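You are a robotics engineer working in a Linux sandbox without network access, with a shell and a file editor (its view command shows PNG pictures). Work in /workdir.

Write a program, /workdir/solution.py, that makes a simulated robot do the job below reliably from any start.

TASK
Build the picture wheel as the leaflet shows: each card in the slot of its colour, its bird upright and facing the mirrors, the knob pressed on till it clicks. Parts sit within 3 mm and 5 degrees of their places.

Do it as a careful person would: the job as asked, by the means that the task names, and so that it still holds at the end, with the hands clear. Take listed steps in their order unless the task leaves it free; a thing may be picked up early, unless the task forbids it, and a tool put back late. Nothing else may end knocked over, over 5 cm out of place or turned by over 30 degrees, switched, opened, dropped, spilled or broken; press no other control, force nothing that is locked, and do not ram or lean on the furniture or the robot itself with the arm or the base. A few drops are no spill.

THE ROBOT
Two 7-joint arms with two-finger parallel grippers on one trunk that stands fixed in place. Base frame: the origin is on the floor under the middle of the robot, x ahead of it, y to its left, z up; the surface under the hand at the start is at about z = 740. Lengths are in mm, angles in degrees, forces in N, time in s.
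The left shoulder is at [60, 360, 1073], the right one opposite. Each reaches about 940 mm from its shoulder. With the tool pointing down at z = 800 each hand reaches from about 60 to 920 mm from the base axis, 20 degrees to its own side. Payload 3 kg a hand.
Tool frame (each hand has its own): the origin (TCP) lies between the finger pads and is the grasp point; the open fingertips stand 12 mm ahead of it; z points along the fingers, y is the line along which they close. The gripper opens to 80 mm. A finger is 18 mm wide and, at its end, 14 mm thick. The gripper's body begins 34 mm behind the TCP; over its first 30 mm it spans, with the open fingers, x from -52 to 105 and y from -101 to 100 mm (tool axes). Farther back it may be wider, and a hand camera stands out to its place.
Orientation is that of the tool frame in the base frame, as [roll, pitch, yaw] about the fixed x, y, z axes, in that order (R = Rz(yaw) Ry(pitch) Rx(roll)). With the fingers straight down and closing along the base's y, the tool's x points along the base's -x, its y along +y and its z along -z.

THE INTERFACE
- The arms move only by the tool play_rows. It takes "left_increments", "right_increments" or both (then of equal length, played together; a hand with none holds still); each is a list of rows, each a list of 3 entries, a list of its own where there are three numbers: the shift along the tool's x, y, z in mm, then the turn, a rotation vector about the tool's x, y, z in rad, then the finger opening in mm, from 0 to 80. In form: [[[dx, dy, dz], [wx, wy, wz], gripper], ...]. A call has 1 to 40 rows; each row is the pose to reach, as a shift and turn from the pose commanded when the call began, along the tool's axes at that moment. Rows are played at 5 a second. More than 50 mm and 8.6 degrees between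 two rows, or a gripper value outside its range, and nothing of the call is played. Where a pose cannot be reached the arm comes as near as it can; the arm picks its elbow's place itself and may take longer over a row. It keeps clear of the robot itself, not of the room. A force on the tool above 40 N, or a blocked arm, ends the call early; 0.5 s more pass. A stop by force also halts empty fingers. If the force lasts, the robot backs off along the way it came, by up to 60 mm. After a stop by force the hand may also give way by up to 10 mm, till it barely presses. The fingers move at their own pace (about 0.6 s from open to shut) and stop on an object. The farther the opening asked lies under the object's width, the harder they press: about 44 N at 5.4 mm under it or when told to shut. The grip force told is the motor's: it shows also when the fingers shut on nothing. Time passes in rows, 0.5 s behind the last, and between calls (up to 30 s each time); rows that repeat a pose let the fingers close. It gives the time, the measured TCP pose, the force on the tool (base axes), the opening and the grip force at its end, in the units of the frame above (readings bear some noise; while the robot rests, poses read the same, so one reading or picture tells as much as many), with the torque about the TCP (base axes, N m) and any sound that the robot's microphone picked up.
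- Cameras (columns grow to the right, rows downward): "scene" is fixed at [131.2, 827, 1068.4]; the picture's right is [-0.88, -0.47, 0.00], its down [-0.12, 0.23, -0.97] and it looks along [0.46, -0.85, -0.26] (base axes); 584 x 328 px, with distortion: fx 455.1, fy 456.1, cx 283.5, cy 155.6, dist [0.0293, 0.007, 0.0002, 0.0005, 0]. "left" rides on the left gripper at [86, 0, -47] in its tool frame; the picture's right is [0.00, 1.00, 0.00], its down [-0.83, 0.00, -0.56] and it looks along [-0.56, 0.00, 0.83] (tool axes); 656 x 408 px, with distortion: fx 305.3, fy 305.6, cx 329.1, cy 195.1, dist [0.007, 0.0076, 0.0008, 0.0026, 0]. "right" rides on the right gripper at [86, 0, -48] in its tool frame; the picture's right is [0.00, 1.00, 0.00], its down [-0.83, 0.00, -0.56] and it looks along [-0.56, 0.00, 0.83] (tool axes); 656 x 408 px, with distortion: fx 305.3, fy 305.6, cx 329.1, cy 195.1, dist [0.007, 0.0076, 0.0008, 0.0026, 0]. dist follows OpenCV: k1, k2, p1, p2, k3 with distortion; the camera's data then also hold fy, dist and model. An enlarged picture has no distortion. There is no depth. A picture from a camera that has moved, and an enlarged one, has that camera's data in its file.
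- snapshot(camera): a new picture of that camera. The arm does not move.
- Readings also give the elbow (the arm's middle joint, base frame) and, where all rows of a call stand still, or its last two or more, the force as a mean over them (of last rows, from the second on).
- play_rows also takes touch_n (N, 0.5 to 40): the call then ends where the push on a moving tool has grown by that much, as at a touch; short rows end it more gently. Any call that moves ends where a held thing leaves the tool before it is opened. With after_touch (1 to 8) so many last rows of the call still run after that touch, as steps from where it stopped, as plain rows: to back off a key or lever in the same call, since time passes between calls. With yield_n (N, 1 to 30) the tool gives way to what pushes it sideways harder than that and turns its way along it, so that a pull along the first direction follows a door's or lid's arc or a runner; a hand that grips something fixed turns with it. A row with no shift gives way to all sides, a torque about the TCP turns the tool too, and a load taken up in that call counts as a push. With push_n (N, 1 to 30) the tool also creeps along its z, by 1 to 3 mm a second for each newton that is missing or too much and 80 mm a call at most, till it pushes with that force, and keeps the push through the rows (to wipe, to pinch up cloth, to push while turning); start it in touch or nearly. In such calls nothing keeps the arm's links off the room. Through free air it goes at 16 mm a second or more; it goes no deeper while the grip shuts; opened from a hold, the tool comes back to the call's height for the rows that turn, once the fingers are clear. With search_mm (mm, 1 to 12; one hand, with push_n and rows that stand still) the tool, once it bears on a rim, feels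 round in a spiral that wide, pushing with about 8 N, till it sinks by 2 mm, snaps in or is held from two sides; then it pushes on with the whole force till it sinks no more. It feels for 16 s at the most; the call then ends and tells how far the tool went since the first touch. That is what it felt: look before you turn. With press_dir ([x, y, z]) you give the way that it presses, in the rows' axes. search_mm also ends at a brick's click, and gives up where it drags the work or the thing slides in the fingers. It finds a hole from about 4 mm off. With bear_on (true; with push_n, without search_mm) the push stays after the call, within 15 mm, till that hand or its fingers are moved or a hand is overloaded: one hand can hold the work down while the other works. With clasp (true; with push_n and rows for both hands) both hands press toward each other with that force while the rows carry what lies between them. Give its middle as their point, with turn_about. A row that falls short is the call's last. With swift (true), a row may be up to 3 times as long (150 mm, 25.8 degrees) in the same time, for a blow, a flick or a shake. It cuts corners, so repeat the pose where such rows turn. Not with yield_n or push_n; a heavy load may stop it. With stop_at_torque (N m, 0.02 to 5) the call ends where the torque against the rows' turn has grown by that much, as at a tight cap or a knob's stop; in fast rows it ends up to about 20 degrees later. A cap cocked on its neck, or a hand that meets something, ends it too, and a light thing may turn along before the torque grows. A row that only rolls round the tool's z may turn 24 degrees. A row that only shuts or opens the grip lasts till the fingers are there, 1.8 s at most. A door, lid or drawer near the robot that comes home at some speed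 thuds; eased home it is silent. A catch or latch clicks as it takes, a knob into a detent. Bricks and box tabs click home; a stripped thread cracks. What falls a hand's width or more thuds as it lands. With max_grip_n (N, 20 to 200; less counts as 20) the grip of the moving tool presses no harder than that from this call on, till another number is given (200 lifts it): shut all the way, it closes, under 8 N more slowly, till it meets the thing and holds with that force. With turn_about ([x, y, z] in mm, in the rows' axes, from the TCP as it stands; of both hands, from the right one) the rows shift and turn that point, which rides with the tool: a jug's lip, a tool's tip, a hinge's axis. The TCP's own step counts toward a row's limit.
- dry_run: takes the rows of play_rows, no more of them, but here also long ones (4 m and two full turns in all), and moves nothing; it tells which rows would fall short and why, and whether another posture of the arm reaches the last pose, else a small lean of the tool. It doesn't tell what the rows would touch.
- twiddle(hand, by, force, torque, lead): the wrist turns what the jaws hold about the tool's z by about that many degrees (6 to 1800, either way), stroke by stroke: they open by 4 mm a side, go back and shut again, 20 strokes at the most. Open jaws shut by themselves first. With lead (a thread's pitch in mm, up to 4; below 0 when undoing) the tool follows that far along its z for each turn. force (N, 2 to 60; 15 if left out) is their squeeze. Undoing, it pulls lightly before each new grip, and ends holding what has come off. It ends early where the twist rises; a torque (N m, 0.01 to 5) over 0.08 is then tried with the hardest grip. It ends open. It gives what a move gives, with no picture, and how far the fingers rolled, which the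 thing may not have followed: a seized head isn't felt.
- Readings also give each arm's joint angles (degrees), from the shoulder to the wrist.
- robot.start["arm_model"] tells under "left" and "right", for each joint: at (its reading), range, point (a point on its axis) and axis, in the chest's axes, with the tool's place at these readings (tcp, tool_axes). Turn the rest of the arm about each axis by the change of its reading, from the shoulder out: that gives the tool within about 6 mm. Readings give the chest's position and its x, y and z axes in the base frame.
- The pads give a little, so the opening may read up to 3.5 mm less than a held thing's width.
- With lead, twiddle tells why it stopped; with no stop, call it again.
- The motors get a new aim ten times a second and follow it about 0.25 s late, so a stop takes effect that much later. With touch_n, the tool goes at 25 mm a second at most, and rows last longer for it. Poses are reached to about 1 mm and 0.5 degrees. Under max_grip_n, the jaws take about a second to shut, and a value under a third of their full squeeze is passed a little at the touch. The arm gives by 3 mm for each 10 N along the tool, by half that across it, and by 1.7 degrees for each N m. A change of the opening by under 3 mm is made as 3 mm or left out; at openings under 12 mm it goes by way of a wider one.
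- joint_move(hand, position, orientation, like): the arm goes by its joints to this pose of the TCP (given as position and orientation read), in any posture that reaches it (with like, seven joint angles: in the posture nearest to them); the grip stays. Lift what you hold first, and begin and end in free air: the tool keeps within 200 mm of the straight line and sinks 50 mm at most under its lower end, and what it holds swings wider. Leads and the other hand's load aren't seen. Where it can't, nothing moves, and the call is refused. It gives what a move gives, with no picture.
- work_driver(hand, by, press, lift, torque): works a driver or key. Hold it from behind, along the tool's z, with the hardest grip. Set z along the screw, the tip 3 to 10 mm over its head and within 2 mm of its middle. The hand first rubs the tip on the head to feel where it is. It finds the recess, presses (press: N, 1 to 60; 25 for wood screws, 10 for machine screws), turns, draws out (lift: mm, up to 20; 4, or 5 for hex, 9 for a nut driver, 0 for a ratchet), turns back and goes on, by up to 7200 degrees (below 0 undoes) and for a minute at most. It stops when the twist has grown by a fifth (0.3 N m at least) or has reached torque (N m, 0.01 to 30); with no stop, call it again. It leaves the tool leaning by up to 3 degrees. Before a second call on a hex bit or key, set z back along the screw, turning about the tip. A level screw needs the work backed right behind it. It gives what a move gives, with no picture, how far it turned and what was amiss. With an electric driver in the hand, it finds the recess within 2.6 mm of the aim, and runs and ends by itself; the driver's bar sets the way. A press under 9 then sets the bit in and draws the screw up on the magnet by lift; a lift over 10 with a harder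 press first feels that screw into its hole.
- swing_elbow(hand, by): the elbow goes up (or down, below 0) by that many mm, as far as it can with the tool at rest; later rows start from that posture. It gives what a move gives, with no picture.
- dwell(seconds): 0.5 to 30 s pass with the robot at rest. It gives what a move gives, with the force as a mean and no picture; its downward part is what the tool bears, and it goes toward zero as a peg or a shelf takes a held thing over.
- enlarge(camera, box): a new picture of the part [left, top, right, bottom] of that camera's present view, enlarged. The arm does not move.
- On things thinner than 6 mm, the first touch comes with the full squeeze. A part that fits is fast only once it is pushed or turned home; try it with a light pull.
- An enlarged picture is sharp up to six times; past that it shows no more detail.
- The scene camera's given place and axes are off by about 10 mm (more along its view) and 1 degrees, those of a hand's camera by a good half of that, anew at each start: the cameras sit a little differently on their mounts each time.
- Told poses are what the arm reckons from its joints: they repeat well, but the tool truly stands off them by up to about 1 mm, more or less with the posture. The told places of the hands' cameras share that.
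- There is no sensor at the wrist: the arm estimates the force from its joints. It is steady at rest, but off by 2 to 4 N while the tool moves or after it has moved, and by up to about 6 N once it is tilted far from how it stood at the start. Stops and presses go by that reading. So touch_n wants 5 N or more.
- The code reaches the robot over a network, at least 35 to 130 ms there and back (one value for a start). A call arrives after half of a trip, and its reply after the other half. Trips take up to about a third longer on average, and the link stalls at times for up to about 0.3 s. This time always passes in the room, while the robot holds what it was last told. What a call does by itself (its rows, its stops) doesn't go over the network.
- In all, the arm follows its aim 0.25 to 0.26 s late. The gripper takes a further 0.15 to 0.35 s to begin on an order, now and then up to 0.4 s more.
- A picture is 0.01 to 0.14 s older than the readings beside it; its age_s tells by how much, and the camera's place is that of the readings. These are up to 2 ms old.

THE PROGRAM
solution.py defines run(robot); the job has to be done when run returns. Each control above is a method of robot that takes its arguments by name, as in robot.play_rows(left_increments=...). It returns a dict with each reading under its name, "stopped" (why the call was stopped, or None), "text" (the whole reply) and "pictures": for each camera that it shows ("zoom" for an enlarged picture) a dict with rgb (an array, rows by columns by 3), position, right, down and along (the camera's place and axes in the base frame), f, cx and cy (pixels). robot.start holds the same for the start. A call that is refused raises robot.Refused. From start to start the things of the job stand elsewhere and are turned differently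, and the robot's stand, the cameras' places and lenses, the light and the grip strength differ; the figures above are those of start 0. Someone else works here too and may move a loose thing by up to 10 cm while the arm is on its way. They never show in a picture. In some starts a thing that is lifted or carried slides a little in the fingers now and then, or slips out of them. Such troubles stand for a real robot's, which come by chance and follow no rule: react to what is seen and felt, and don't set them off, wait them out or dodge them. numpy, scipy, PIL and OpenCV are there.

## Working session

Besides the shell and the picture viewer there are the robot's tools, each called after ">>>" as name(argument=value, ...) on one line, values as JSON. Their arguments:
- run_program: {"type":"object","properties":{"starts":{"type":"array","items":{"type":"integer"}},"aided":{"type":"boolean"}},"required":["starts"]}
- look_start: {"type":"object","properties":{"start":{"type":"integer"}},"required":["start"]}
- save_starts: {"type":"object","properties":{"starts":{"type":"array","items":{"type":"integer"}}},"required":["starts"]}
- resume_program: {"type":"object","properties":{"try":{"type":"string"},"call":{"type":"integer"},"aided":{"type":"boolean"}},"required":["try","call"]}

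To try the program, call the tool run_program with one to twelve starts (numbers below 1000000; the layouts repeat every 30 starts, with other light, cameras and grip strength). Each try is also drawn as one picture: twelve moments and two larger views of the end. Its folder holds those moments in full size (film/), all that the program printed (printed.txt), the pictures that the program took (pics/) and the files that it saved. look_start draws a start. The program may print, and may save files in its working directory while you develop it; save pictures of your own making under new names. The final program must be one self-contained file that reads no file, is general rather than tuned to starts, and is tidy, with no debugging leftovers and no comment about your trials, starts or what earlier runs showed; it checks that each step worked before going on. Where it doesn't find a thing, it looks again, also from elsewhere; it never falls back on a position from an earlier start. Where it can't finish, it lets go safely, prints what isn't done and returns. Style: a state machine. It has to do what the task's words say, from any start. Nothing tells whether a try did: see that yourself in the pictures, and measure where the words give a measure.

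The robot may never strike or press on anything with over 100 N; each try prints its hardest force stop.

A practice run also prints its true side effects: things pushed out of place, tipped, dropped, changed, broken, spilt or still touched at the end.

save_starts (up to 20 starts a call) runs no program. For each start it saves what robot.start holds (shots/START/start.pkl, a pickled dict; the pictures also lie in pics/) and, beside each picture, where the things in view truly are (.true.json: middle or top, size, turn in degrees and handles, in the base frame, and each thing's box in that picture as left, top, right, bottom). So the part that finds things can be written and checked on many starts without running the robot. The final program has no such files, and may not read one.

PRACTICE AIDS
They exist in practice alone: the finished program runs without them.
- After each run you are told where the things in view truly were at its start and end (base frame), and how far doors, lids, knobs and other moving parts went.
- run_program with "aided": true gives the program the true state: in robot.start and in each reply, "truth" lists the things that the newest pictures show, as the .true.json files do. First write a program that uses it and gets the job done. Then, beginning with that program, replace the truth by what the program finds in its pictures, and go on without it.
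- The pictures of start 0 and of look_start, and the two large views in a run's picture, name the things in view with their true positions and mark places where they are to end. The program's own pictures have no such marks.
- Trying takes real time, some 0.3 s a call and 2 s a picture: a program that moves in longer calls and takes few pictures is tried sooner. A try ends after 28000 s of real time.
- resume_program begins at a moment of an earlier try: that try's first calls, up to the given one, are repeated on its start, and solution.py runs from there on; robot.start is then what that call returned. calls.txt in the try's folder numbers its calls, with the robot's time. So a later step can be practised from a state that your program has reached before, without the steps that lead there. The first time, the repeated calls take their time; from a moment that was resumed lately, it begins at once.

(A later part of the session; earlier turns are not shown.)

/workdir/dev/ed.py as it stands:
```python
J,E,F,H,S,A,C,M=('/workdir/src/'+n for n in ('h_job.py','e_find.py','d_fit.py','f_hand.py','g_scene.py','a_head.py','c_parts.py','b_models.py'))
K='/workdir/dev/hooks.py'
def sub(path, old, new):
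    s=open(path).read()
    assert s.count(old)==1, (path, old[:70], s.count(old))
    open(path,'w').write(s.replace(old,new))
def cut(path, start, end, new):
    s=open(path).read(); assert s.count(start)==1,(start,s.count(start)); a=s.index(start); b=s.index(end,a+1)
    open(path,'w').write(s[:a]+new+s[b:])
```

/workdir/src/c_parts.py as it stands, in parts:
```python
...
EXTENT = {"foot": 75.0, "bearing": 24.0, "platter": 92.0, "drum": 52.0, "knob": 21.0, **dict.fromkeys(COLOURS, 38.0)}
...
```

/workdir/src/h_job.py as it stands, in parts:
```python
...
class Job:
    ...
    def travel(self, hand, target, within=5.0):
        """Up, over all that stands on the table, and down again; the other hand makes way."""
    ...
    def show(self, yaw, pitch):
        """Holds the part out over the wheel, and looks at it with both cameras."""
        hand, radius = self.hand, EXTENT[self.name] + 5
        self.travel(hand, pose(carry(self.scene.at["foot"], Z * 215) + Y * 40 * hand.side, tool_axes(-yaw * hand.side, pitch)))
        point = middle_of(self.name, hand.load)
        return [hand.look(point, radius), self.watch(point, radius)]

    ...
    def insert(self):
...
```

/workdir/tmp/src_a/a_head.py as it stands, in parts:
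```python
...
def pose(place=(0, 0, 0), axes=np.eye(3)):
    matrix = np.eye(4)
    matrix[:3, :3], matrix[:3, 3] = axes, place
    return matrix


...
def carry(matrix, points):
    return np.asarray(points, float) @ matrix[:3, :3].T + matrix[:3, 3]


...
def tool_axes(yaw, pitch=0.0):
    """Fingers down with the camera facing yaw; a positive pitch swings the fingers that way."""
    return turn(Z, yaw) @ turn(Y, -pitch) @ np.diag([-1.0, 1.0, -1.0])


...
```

```bash
cd /workdir && cat src/d_fit.py src/e_find.py
```

```text
# ---------------------------------------------------------------- fitting outlines to pictures

EDGE_DOUBT = 0.0006  # blur and glare make an outline look wider or narrower by about this angle (rad)


class Mount:
    """Where a camera sits on its hand, and how that hand's readings lie in the common frame."""

    def __init__(self, picture, tcp):
        self.told = camera_axes(picture).T @ (np.asarray(picture["position"]) - tcp)
        self.reset()

    def reset(self):
        self.place, self.axes, self.offset = self.told, np.eye(3), np.zeros(3)


def camera_axes(picture):
    left, _, right = np.linalg.svd(np.column_stack([picture[k] for k in ("right", "down", "along")]))
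    return left @ right


class View:
    """An undistorted picture with its camera; hidden lists the bodies known to stand in the way."""

    def __init__(self, picture, tcp, mount, hidden=()):
        self.rgb = cv2.GaussianBlur(np.asarray(picture["rgb"], np.float32), (0, 0), 0.6)
        self.f, self.middle = picture["f"], np.array([picture["cx"], picture["cy"]])
        self.told, self.tcp, self.mount, self.hidden = camera_axes(picture), np.asarray(tcp, float), mount, list(hidden)
        self.size = np.array(self.rgb.shape[1::-1])
        self.error = np.zeros(6)

    @property
    def place(self):
        return self.tcp + self.mount.offset + self.told @ self.mount.place + self.error[:3]

    @property
    def axes(self):
        return Rotation.from_rotvec(self.error[3:]).as_matrix() @ self.told @ self.mount.axes

    def project(self, points):
        local = (np.asarray(points, float) - self.place) @ self.axes
        return self.middle + self.f * local[..., :2] / np.maximum(local[..., 2:], 1.0)

    def rays(self, pixels):
        flat = (np.asarray(pixels, float) - self.middle) / self.f
        return np.concatenate([flat, np.ones_like(flat[..., :1])], -1) @ self.axes.T

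    def on_level(self, pixels, z):
        rays = self.rays(pixels)
        return self.place + rays * (z - self.place[2]) / np.minimum(rays[..., 2:], -1e-3)

    def scale(self, point):
        """Pixels to the millimetre at a point."""
        return self.f / max((point - self.place) @ self.axes[:, 2], 20.0)

    def shows(self, pixels, margin=3):
        return np.all((pixels >= margin) & (pixels <= self.size - 1 - margin), axis=-1)

    def colours(self, pixels):
        grid = np.asarray(pixels, np.float32)
        rows = grid.reshape(grid.shape[0], -1, 2)
        found = cv2.remap(self.rgb, rows, None, cv2.INTER_LINEAR, borderMode=cv2.BORDER_REPLICATE)
        return found.reshape(grid.shape[:-1] + (3,))


class Body:
    """Shapes at a pose. slack says how far that may be off: mm along and degrees about its axes."""

    def __init__(self, shapes, at, slack=(0,) * 6):
        self.shapes, self.pose, self.slack = shapes, np.array(at, float), np.array(slack, float)
        self.quality, self.support = 0.0, 0

    @property
    def place(self):
        return self.pose[:3, 3]


def unhidden(eye, points, bodies, but=None):
    """Which points an eye sees past the solids of these bodies."""
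    seen = np.ones(len(points), bool)
    lengths = np.linalg.norm(points - eye, axis=1)
    reach = 1 - 0.8 / lengths
    for body in bodies:
        back = inverse(body.pose)
        start = carry(back, eye)
        rays = carry(back, points) - start
        centres = np.array([shape.centre for shape in body.shapes]) - start
        misses = np.sum(centres ** 2, axis=1) - np.max((rays @ centres.T / lengths[:, None]) ** 2, axis=0, initial=0)
        for shape, miss in zip(body.shapes, misses):
            if shape is but or shape.planes is None or miss > shape.radius ** 2:
                continue
            rate = rays @ shape.planes[:, :3].T
            cut = -(shape.planes[:, :3] @ start + shape.planes[:, 3]) / np.where(np.abs(rate) < 1e-9, 1e-9, rate)
            enter = np.where(rate < -1e-9, cut, 0.0).max(axis=1)
            leave = np.where(rate >= -1e-9, cut, np.inf).min(axis=1)
            seen &= ~((enter < leave) & (enter < reach))
    return seen


def outline(view, body, others):
    """Samples of a body's visible outline: for each shape its points, pixels and outward normals."""
    eye, found = view.place, []
    glancing = 79 < angle(body.pose[:3, 0], eye - body.place) < 90
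    for shape in body.shapes:
        if shape.mark is None or shape.glancing == (not glancing):
            continue
        points = carry(body.pose, shape.points)
        if ((points - eye) @ view.axes[:, 2]).min() < 15:
            continue
        if shape.facing is not None and angle(body.pose[:3, :3] @ shape.facing, eye - points[0]) > 80:
            continue
        pixels = view.project(points)
        first = cv2.convexHull(pixels.astype(np.float32), returnPoints=False)[:, 0]
        second = np.roll(first, -1)
        sides = pixels[second] - pixels[first]
        lengths = np.linalg.norm(sides, axis=1) + 1e-9
        count = int(np.clip(lengths.sum() / 5, 20, 120))
        cuts = np.maximum(np.round(lengths / lengths.sum() * count), lengths > 2.5).astype(int)
        if cuts.sum() < 16:
            cuts = np.maximum(cuts, 1)
        side = np.repeat(np.arange(len(first)), cuts)
        share = np.concatenate([(np.arange(n) + 0.5) / n for n in cuts if n])[:, None]
        samples = points[first[side]] * (1 - share) + points[second[side]] * share
        normals = sides[side][:, ::-1] * (1, -1) / lengths[side, None]
        spots = view.project(samples)
        normals *= np.sign(np.sum(normals * (spots - pixels.mean(axis=0)), axis=1))[:, None]
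        keep = view.shows(spots)
        keep[keep] = unhidden(eye, samples[keep], [body] + others + view.hidden, but=shape)
        if keep.any():
            found.append((shape, samples[keep], spots[keep], normals[keep]))
    return found


def edge_profiles(view, mark, spots, normals, reach):
    """Along each normal, from -reach to reach: how well the colours on both sides fit, and the slope."""
    steps = np.arange(-reach - 5, reach + 6)
    grid = spots[:, None] + normals[:, None] * steps[None, :, None]
    aside = 1.3 * normals[:, None, ::-1] * (1, -1)
    colours = (view.colours(grid) + view.colours(grid + aside) + view.colours(grid - aside)) / 3
    if mark == "any":
        contrast = 4 * np.linalg.norm(logs(colours[:, 2:-6]) - logs(colours[:, 6:-2]), axis=2)
    else:
        level = cue(mark, colours)
        contrast = level[:, 2:-6] - level[:, 6:-2]
        if mark.endswith(COLOURS):  # glare from a bright ground washes out the colour next to the edge
            contrast = np.maximum(contrast, 0.7 * (level[:, :-8] - level[:, 8:]))
    slope = np.linalg.norm(colours[:, 3:-5] - colours[:, 5:-3], axis=2)
    return np.clip(contrast, 0, 1) * view.shows(grid[:, 4:-4], 1), slope


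def best_shift(view, samples, reach):
    """The shift in the picture, up to reach pixels, that lays an outline best on its edges."""
    levels = []
    for shape, _, spots, normals in samples:
        contrast, slope = edge_profiles(view, shape.mark, spots, normals, reach)
        levels.append(contrast * slope / (slope + 6))
    level = np.vstack(levels).astype(np.float32)
    normals = np.vstack([s[3] for s in samples])
    width = 2 * max(1, reach // 16) + 1
    level = cv2.blur(cv2.dilate(level, np.ones((1, width), np.uint8)), (width, 1))
    steps = np.linspace(-reach, reach, min(2 * reach + 1, 41))
    shifts = np.array([(u, v) for u in steps for v in steps if u * u + v * v <= reach * reach])
    index = np.round(normals @ shifts.T).astype(int) + reach + 1
    score = np.take_along_axis(level, index, axis=1).mean(axis=0)
    return shifts[np.argmax(score - 0.03 * np.sum(shifts ** 2, axis=1) / reach ** 2)]


def match_edges(view, samples, window, shift=(0, 0)):
    """For each sample the distance to the best edge within the window, and that edge's worth."""
    offsets, worths = [], []
    for shape, _, spots, normals in samples:
        lead = normals @ np.asarray(shift, float)
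        contrast, slope = edge_profiles(view, shape.mark, spots + normals * lead[:, None], normals, window)
        before, here, after = slope[:, :-2], slope[:, 1:-1], slope[:, 2:]
        worth = contrast[:, 1:-1] * here / (here + 6) * ((here >= before) & (here > after))
        steps = np.arange(-window, window + 1)
        best = np.argmax(worth * np.exp(-0.8 * (steps / window) ** 2), axis=1)
        rows = np.arange(len(best))
        bend = (2 * here - before - after)[rows, best]
        fine = np.clip(0.5 * (after - before)[rows, best] / np.maximum(bend, 1e-3), -0.5, 0.5)
        offsets.append(lead + steps[best] + fine)
        worths.append(worth[rows, best])
    return np.concatenate(offsets), np.concatenate(worths)


def fit(views, bodies, reach=5.0, among=(), loose=0.15, calibrate=None, rounds=6):
    """Moves the bodies, within their slack, till their outlines lie on the edges in all views.

    reach is how far to search at first (mm), among what else may hide them, loose how far each view's
    place may be off (one number, or one for each view). With calibrate, that mount is adjusted too.
    Each body gets its quality, the share of its outline that lies on an edge, and its support, the
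    number of such samples.
    """
    for view in views:
        view.error = np.zeros(6)
    degree = np.radians(1)
    spread = [body.slack * ((1,) * 3 + (degree,) * 3) for body in bodies]
    spread += [np.repeat((each, 0.04 * degree), 3) for each in np.broadcast_to(loose, len(views))]
    spread += [np.repeat((8.0, 1.2 * degree), 3) * (calibrate is not None)]
    moves = 6 * len(spread)
    spread += [[EDGE_DOUBT * view.f for view in views]] * len(bodies)
    spread = np.concatenate(spread) + 1e-7
    total = np.zeros(len(spread))
    for step in range(rounds + 1):
        jacobians, offsets, weights, bounds = [], [], [], []
        for b, body in enumerate(bodies):
            hits = counted = 0
            for v, view in enumerate(views):
                samples = outline(view, body, [other for other in (*bodies, *among) if other is not body])
                if not samples:
                    continue
                scale = view.scale(body.place)
                window = int(max(3, round(np.clip(0.5 * reach * scale, 4, 14) * 0.6 ** step)))
                shift = best_shift(view, samples, int(np.clip(reach * scale, 4, 90))) if step == 0 else (0, 0)
                offset, worth = match_edges(view, samples, window, shift)
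                bias = np.clip(np.median(offset), -1.5 * EDGE_DOUBT * view.f, 1.5 * EDGE_DOUBT * view.f)
                hits += np.sum((worth > 0.15) & (np.abs(offset - bias) < max(1.3, 0.2 * scale)))
                counted += len(offset)
                points, spots, normals = (np.vstack([s[k] for s in samples]) for k in (1, 2, 3))
                depth = (points - view.place) @ view.axes[:, 2]
                outward = np.sum(normals * (spots - view.middle), axis=1)
                pull = np.column_stack([view.f * normals, -outward]) @ view.axes.T / depth[:, None]
                swing = np.cross(points - view.place, pull)
                jacobian = np.zeros((len(points), len(spread)))
                jacobian[:, 6 * b:6 * b + 3] = pull @ body.pose[:3, :3]
                jacobian[:, 6 * b + 3:6 * b + 6] = np.cross(points - body.place, pull) @ body.pose[:3, :3]
                column = 6 * (len(bodies) + v)
                jacobian[:, column:column + 6] = -np.hstack([pull, swing])
                jacobian[:, moves - 6:moves] = -np.hstack([pull @ view.told, swing @ view.axes])
                jacobian[:, moves + b * len(views) + v] = 1
                jacobians.append(jacobian)
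                offsets.append(offset)
                weights.append(np.where(worth > 0.1, worth, 0) * min(1.0, 80 / len(offset)) * 2)
                bounds.append(np.full(len(offset), max(0.7, 0.25 * window, 0.08 * scale)))
            body.quality, body.support = hits / max(counted, 12), int(hits)
        if step == rounds or not jacobians:
            return bodies[0]
        jacobian = np.vstack(jacobians) * spread
        offset, weight, bound = np.concatenate(offsets), np.concatenate(weights), np.concatenate(bounds)
        robust = np.ones(len(offset)) if step == 0 else 1 / (1 + (offset / (3 * bound)) ** 2)
        for _ in range(5):
            weighted = jacobian.T * (weight * robust)
            change = np.linalg.solve(weighted @ jacobian + np.eye(len(spread)), weighted @ offset - total)
            robust = 1 / (1 + ((offset - jacobian @ change) / (2 * bound)) ** 2) ** 2
        total[:moves] += change[:moves]
        change = (change * spread)[:moves].reshape(-1, 6)
        for body, move in zip(bodies, change):
            body.pose = body.pose @ pose(move[:3], Rotation.from_rotvec(move[3:]).as_matrix())
        for view, move in zip(views, change[len(bodies):]):
            view.error += move
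        if calibrate is not None:
            calibrate.place = calibrate.place + change[-1, :3]
            calibrate.axes = calibrate.axes @ Rotation.from_rotvec(change[-1, 3:]).as_matrix()


# ---------------------------------------------------------------- finding things in one picture

WORKSPACE = ((230.0, 960.0), (-620.0, 620.0))
LEAFLET_WIDTH = 420.0
GOOD = 0.5


def stain(name, rgb):
    """How much each pixel, from 0 to 1, has the colour of the named thing."""
    if name in COLOURS:
        return cue(name, rgb)
    log = logs(rgb)
    warm, blue, light = log[..., 0] - log[..., 1], log[..., 2] - log[..., 1], rgb.max(axis=-1)
    table = (warm < 0.02) & (warm > -0.42) & (blue < 0.1) & (blue > -0.42)
    usual = np.median(light[table]) if table.mean() > 0.03 else 120.0
    brass = (blue < -0.8) & (warm > 0.15) & (warm < 0.75)
    if name == "table":
        found = table
    elif name == "paper":
        found = (np.abs(warm - 0.04) < 0.1) & (np.abs(blue + 0.02) < 0.12) & (light > 1.2 * usual)
    elif name == "foot":
        found = (warm > 0.3) & (warm < 0.85) & (blue > -0.85) & (blue < -0.15) & (light < 1.6 * usual)
    elif name == "bearing":
        found = brass
    elif name == "knob":
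        found = (warm > 0.8) & (blue > -0.6) & (blue < 0.15)
    else:
        found = (light < 1.15 * usual) & (warm > -0.02) & (warm < 0.4) & (blue > -0.28) & (blue < 0.3)
        found |= brass & (name == "drum")
    return found.astype(np.float32)


def from_above(view, picture, z, cell):
    """A one-channel picture laid onto a level: the map, where it is known, and its cells' places."""
    xs, ys = (np.arange(low, high, cell) for low, high in WORKSPACE)
    places = np.stack([*np.meshgrid(xs, ys, indexing="ij"), np.full((len(xs), len(ys)), z)], axis=-1)
    pixels = view.project(places).astype(np.float32)
    known = view.shows(pixels, 0) & ((places - view.place) @ view.axes[:, 2] > 20)
    return cv2.remap(picture, pixels, None, cv2.INTER_LINEAR) * known, known, places


def covered(view, bodies):
    """Marks the pixels that these bodies take up."""
    mask = np.zeros(view.rgb.shape[:2], np.uint8)
    for body in bodies:
        for shape in body.shapes:
            pixels = np.clip(view.project(carry(body.pose, shape.points)), -2e4, 2e4)
            cv2.fillConvexPoly(mask, cv2.convexHull(pixels.round().astype(np.int32)), 1)
    return cv2.dilate(mask, np.ones((5, 5), np.uint8)) > 0


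def disc_filter(radius):
    steps = np.arange(-int(radius) - 1, int(radius) + 2)
    kernel = (np.hypot(*np.meshgrid(steps, steps)) <= radius).astype(np.float32)
    return kernel / kernel.sum()


def spots_of(view, name, z, radius, count, where):
    """Places on a level where a round patch of the thing's colour stands out in the marked pixels, the best first."""
    cell = max(1.5, radius / 12)
    picture = stain(name, view.rgb) * where
    if name in COLOURS:
        picture = cv2.GaussianBlur(picture, (0, 0), 1.5)
    laid, _, places = from_above(view, picture, z, cell)
    inner, outer = (cv2.filter2D(laid, -1, disc_filter(radius * k / cell)) for k in (1, 1.4))
    score = inner - (1.96 * outer - inner) / 0.96
    found = []
    while len(found) < count and score.max() > (0.012 if name in COLOURS else 0.15):
        row, column = np.unravel_index(np.argmax(score), score.shape)
        found.append(places[row, column])
        cv2.circle(score, (int(column), int(row)), int(1.3 * radius / cell), 0.0, -1)
    return found


def red_first(views, platter, hidden):
    """Turns a platter's pose by eighths till its slots have their colours; tells how well they do."""
    rim = box((-5.5, 5.5), np.linspace(-20, 20, 6), (SLOT_DEPTH,))
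    votes, seen = np.zeros((8, 8)), np.zeros(8)
    for view in views:
        for k, slot in enumerate(SLOTS):
            points = carry(platter.pose @ slot, rim)
            points = points[view.shows(view.project(points)) & unhidden(view.place, points, hidden + view.hidden)]
            if len(points):
                rgb = view.colours(view.project(points))
                votes[k] += [cue(colour, rgb).sum() for colour in COLOURS]
                seen[k] += len(points)
    scores = [np.trace(np.roll(votes, -k, axis=0)) for k in range(8)]
    platter.pose = platter.pose @ pose(axes=turn(Z, -45 * int(np.argmax(scores))))
    return max(scores) / max(seen.sum(), 12)


def find_leaflet(views, table):
    """A wedge that holds the standing leaflet, from the near edge of its paper; None if unseen."""
    points = []
    for view in views:
        paper = cv2.morphologyEx(stain("paper", view.rgb), cv2.MORPH_OPEN, np.ones((3, 3), np.uint8))
        laid, _, places = from_above(view, paper, table, 3.0)
        green = from_above(view, stain("table", view.rgb), table, 3.0)[0]
        before = cv2.blur(green, (1, 5), anchor=(0, 4))
        edge = (np.roll(laid, -2, axis=0) > 0.5) & (before > 0.7)
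        edge[-2:] = False
        points.append(places[edge])
    points = np.vstack(points)[:, :2]
    best, most = None, 40
    for heading in np.arange(-40, 40.1, 1.0):
        depth = points @ toward(heading)[:2]
        counts, bounds = np.histogram(depth, np.arange(300, 1100, 4.0))
        counts = np.convolve(counts, np.ones(2), "valid")
        if counts.max() > most:
            best, most = (heading, bounds[np.argmax(counts) + 1]), counts.max()
    if best is None:
        return None
    local = points @ turn(Z, best[0])[:2, :2]
    along = np.sort(local[np.abs(local[:, 0] - best[1]) < 6, 1])
    counts = np.searchsorted(along, along + LEAFLET_WIDTH + 8) - np.arange(len(along))
    low, high = np.percentile(along[np.argmax(counts):][:counts.max()], (1, 99))
    spare = max(10.0, LEAFLET_WIDTH - (high - low))
    ends = (low - spare, high + spare)
    wedge = np.vstack([box((0, 200), ends, (0,)), box((170, 200), ends, (268,))])
    return Body([Shape(wedge)], pose(toward(best[0]) * best[1] + Z * table, turn(Z, best[0])))


def clutter(view, tool, inner, outer, table):
    """How much of the fingers' sweep the picture shows on sharp edges (pegs, holders) or on a board too high for them."""
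    side = [(x, s * y, 12.0) for s in (1, -1) for x in np.linspace(-10.5, 10.5, 15) for y in np.arange(inner, outer, 1.2)]
    points = carry(tool, side)
    pixels = np.vstack([view.project(points * (1, 1, 0) + Z * (table + z)) for z in (BOARD, 2 * BOARD)])
    step = max(1.5, 0.5 * view.scale(tool[:3, 3]))
    around = logs(view.colours(pixels[:, None] + np.array([(1, 0), (-1, 0), (0, 1), (0, -1)]) * step))
    slope = np.hypot(*(np.abs(around[:, k] - around[:, k + 1]).max(axis=1) for k in (0, 2)))
    board = (stain("table", view.colours(pixels)) == 0) & (points[:, 2].min() < table + BOARD + 0.7)
    return float(np.mean((slope > 0.2) | board))


def find_hole(view, centre):
    """The direction in which the knob's hole opens and how plainly it shows in this view."""
    eye = unit(view.place - centre)
    ways = sphere(1.0, 900)
    ways = ways[ways @ eye > np.cos(np.radians(66))]
    for spacing in (None, 2.5, 1.0):
        if spacing is not None:
            steps = np.radians(spacing) * np.arange(-3, 4)
            ways = (box(steps, steps, (1,)) / np.sqrt(1 + np.add.outer(steps ** 2, steps ** 2).reshape(-1, 1))) @ align(Z, best).T
        across = np.cross(ways, unit(np.cross(eye, (0.3, 0.5, 0.8))))
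        across /= np.linalg.norm(across, axis=1, keepdims=True)
        frames = np.stack([across, np.cross(ways, across), ways], axis=1)
        levels = []
        for radius, height in ((1.4, 10.0), (2.7, 10.0), (5.6, 10.6)):
            points = centre + ring(radius, height, 16) @ frames
            seen = unhidden(view.place, points.reshape(-1, 3), view.hidden).reshape(-1, 16)
            seen &= (points - centre) @ eye > 2
            levels.append(np.where(seen, logs(view.colours(view.project(points)))[..., 0], np.nan))
        step = np.minimum(levels[2] - np.fmax(levels[0], levels[1]), 1.0)
        usable = np.isfinite(step).sum(axis=1) >= 11
        ranked = np.sort(np.where(np.isfinite(step), step, 0.3), axis=1)
        score = np.where(usable, 0.6 * ranked[:, :6].mean(axis=1) + 0.4 * ranked.mean(axis=1), -1)
        best = ways[np.argmax(score)]
    return best, float(score.max())
```

```bash
cd /workdir && python - <<'E'
import sys; sys.path.insert(0,'dev')
from ed import *
sub(J,'''        """Holds the part out over the wheel, and looks at it with both cameras."""
        hand, radius = self.hand, EXTENT[self.name] + 5
        self.travel(hand, pose(carry(self.scene.at["foot"], Z * 215) + Y * 40 * hand.side, tool_axes(-yaw * hand.side, pitch)))
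''','''        """Holds the part out beside the wheel, and looks at it with both cameras."""
        hand, radius = self.hand, EXTENT[self.name] + 5
        x, y, z = carry(self.scene.at["foot"], Z * 200)
        self.travel(hand, pose((np.clip(x, 460, 600), y + 150 * hand.side, z), tool_axes(-yaw * hand.side, pitch)))
''')
E
python dev/build.py; cat dev/sum.py; cat dev/moved.py; cat dev/tr.sh
```

```text
1951 lines
"""sum.py NNN : short summary of all tries of a batch (troubles, force stops, final truth check when aided)"""
import sys,glob,pickle,re,numpy as np
C='red orange yellow green teal blue purple pink'.split()
wrap=lambda d,p=360:(d+p/2)%p-p/2
for d in sorted(glob.glob(f'/workdir/runs/{sys.argv[1]}_start*'),key=lambda x:int(x.split('start')[-1])):
    try: L=pickle.load(open(d+'/rec.pkl','rb'))
    except Exception as e: print(d,e); continue
    T={}
    for e in L:
        if isinstance(e[2],dict):
            for t in e[2].get('truth') or []: T[t['name']]=t
    o=''
    if T:
        try:
            f=np.array(T['walnut wheel foot']['centre']); py=T['slotted platter']['yaw']; w=[0,0,0]
            for k,c in enumerate(C):
                t=T[c+' bird card']; az=np.radians(py+90-45*k)
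                w=np.maximum(w,[np.linalg.norm(np.array(t['centre'])-[f[0]+70*np.cos(az),f[1]+70*np.sin(az),812]),abs(wrap(t['yaw']-py+45*k)),t['tilt']])
            o='cards off %.1f yaw %.0f tilt %.0f | drum %.0f z%.0f | knob z%.0f'%(*w,wrap(T['mirror drum']['yaw']-py,45),T['mirror drum']['centre'][2],T['ball knob']['centre'][2])
        except KeyError as e: o='? %s'%e
    tr=open(d+'/trace.txt').read()
    n=lambda p:len(re.findall(p,tr))
    print('==',d.split('/')[-1],'t=%.0f'%[e[2]['clock'] for e in L if isinstance(e[2],dict) and 'clock' in e[2]][-1],o,'| elbow',n('  elbow'),'short',n('out of reach'),'feel',n('  pushed'),'setdown',n(r'\[set_down'),'str',n('straightened'),'tw',n('twisted'))
    for l in tr.split('\n'):
        if 'TROUBLE' in l or 'REFUSED' in l or 'Error' in l or 'left the tool' in l or ('heard' in l and 'heard: snap' not in l) or 'above 40' in l or 'blocked' in l: print('   ',re.sub(r'np.float64|\s+',' ',l)[:170])
"""moved.py NNN..: things that moved while no hand was near them, slides and slip-outs"""
import sys,glob,pickle,json,numpy as np
for n in sys.argv[1:]:
  for d in sorted(glob.glob(f'/workdir/runs/{n}_start*'),key=lambda x:int(x.split('start')[-1])):
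    L=pickle.load(open(d+'/rec.pkl','rb')); first={}; near=set(); out=[]
    for i,(m,kw,r) in enumerate(L):
        if not isinstance(r,dict): continue
        for t in r.get('truth') or []:
            c=np.array(t['centre']); k=t['name']; first.setdefault(k,c)
            if 'left_position' in r and min(np.linalg.norm(c-r[h+'_position']) for h in ('left','right'))<35 and 'foot' not in k: near.add(k)
            if k not in near and np.linalg.norm(c-first[k])>12: out.append(f'#{i} {k} {first[k]}->{c}'); near.add(k)
        if 'left the tool' in r.get('text',''): out.append(f'#{i} SLIP {r["left_position" if "left_increments" in kw else "right_position"]}')
    if out: print(d.split('/')[-1],*out)
#!/bin/bash
# tr.sh RUN [grep pattern]
sed -E 's/the force on the tool changed by as much as was asked.*/TOUCH/; s/np.float64\(([0-9.]+)\)/\1/g; s/ +/ /g; s/tilt //g' /workdir/runs/$1/trace.txt | cut -c1-${W:-200}
```

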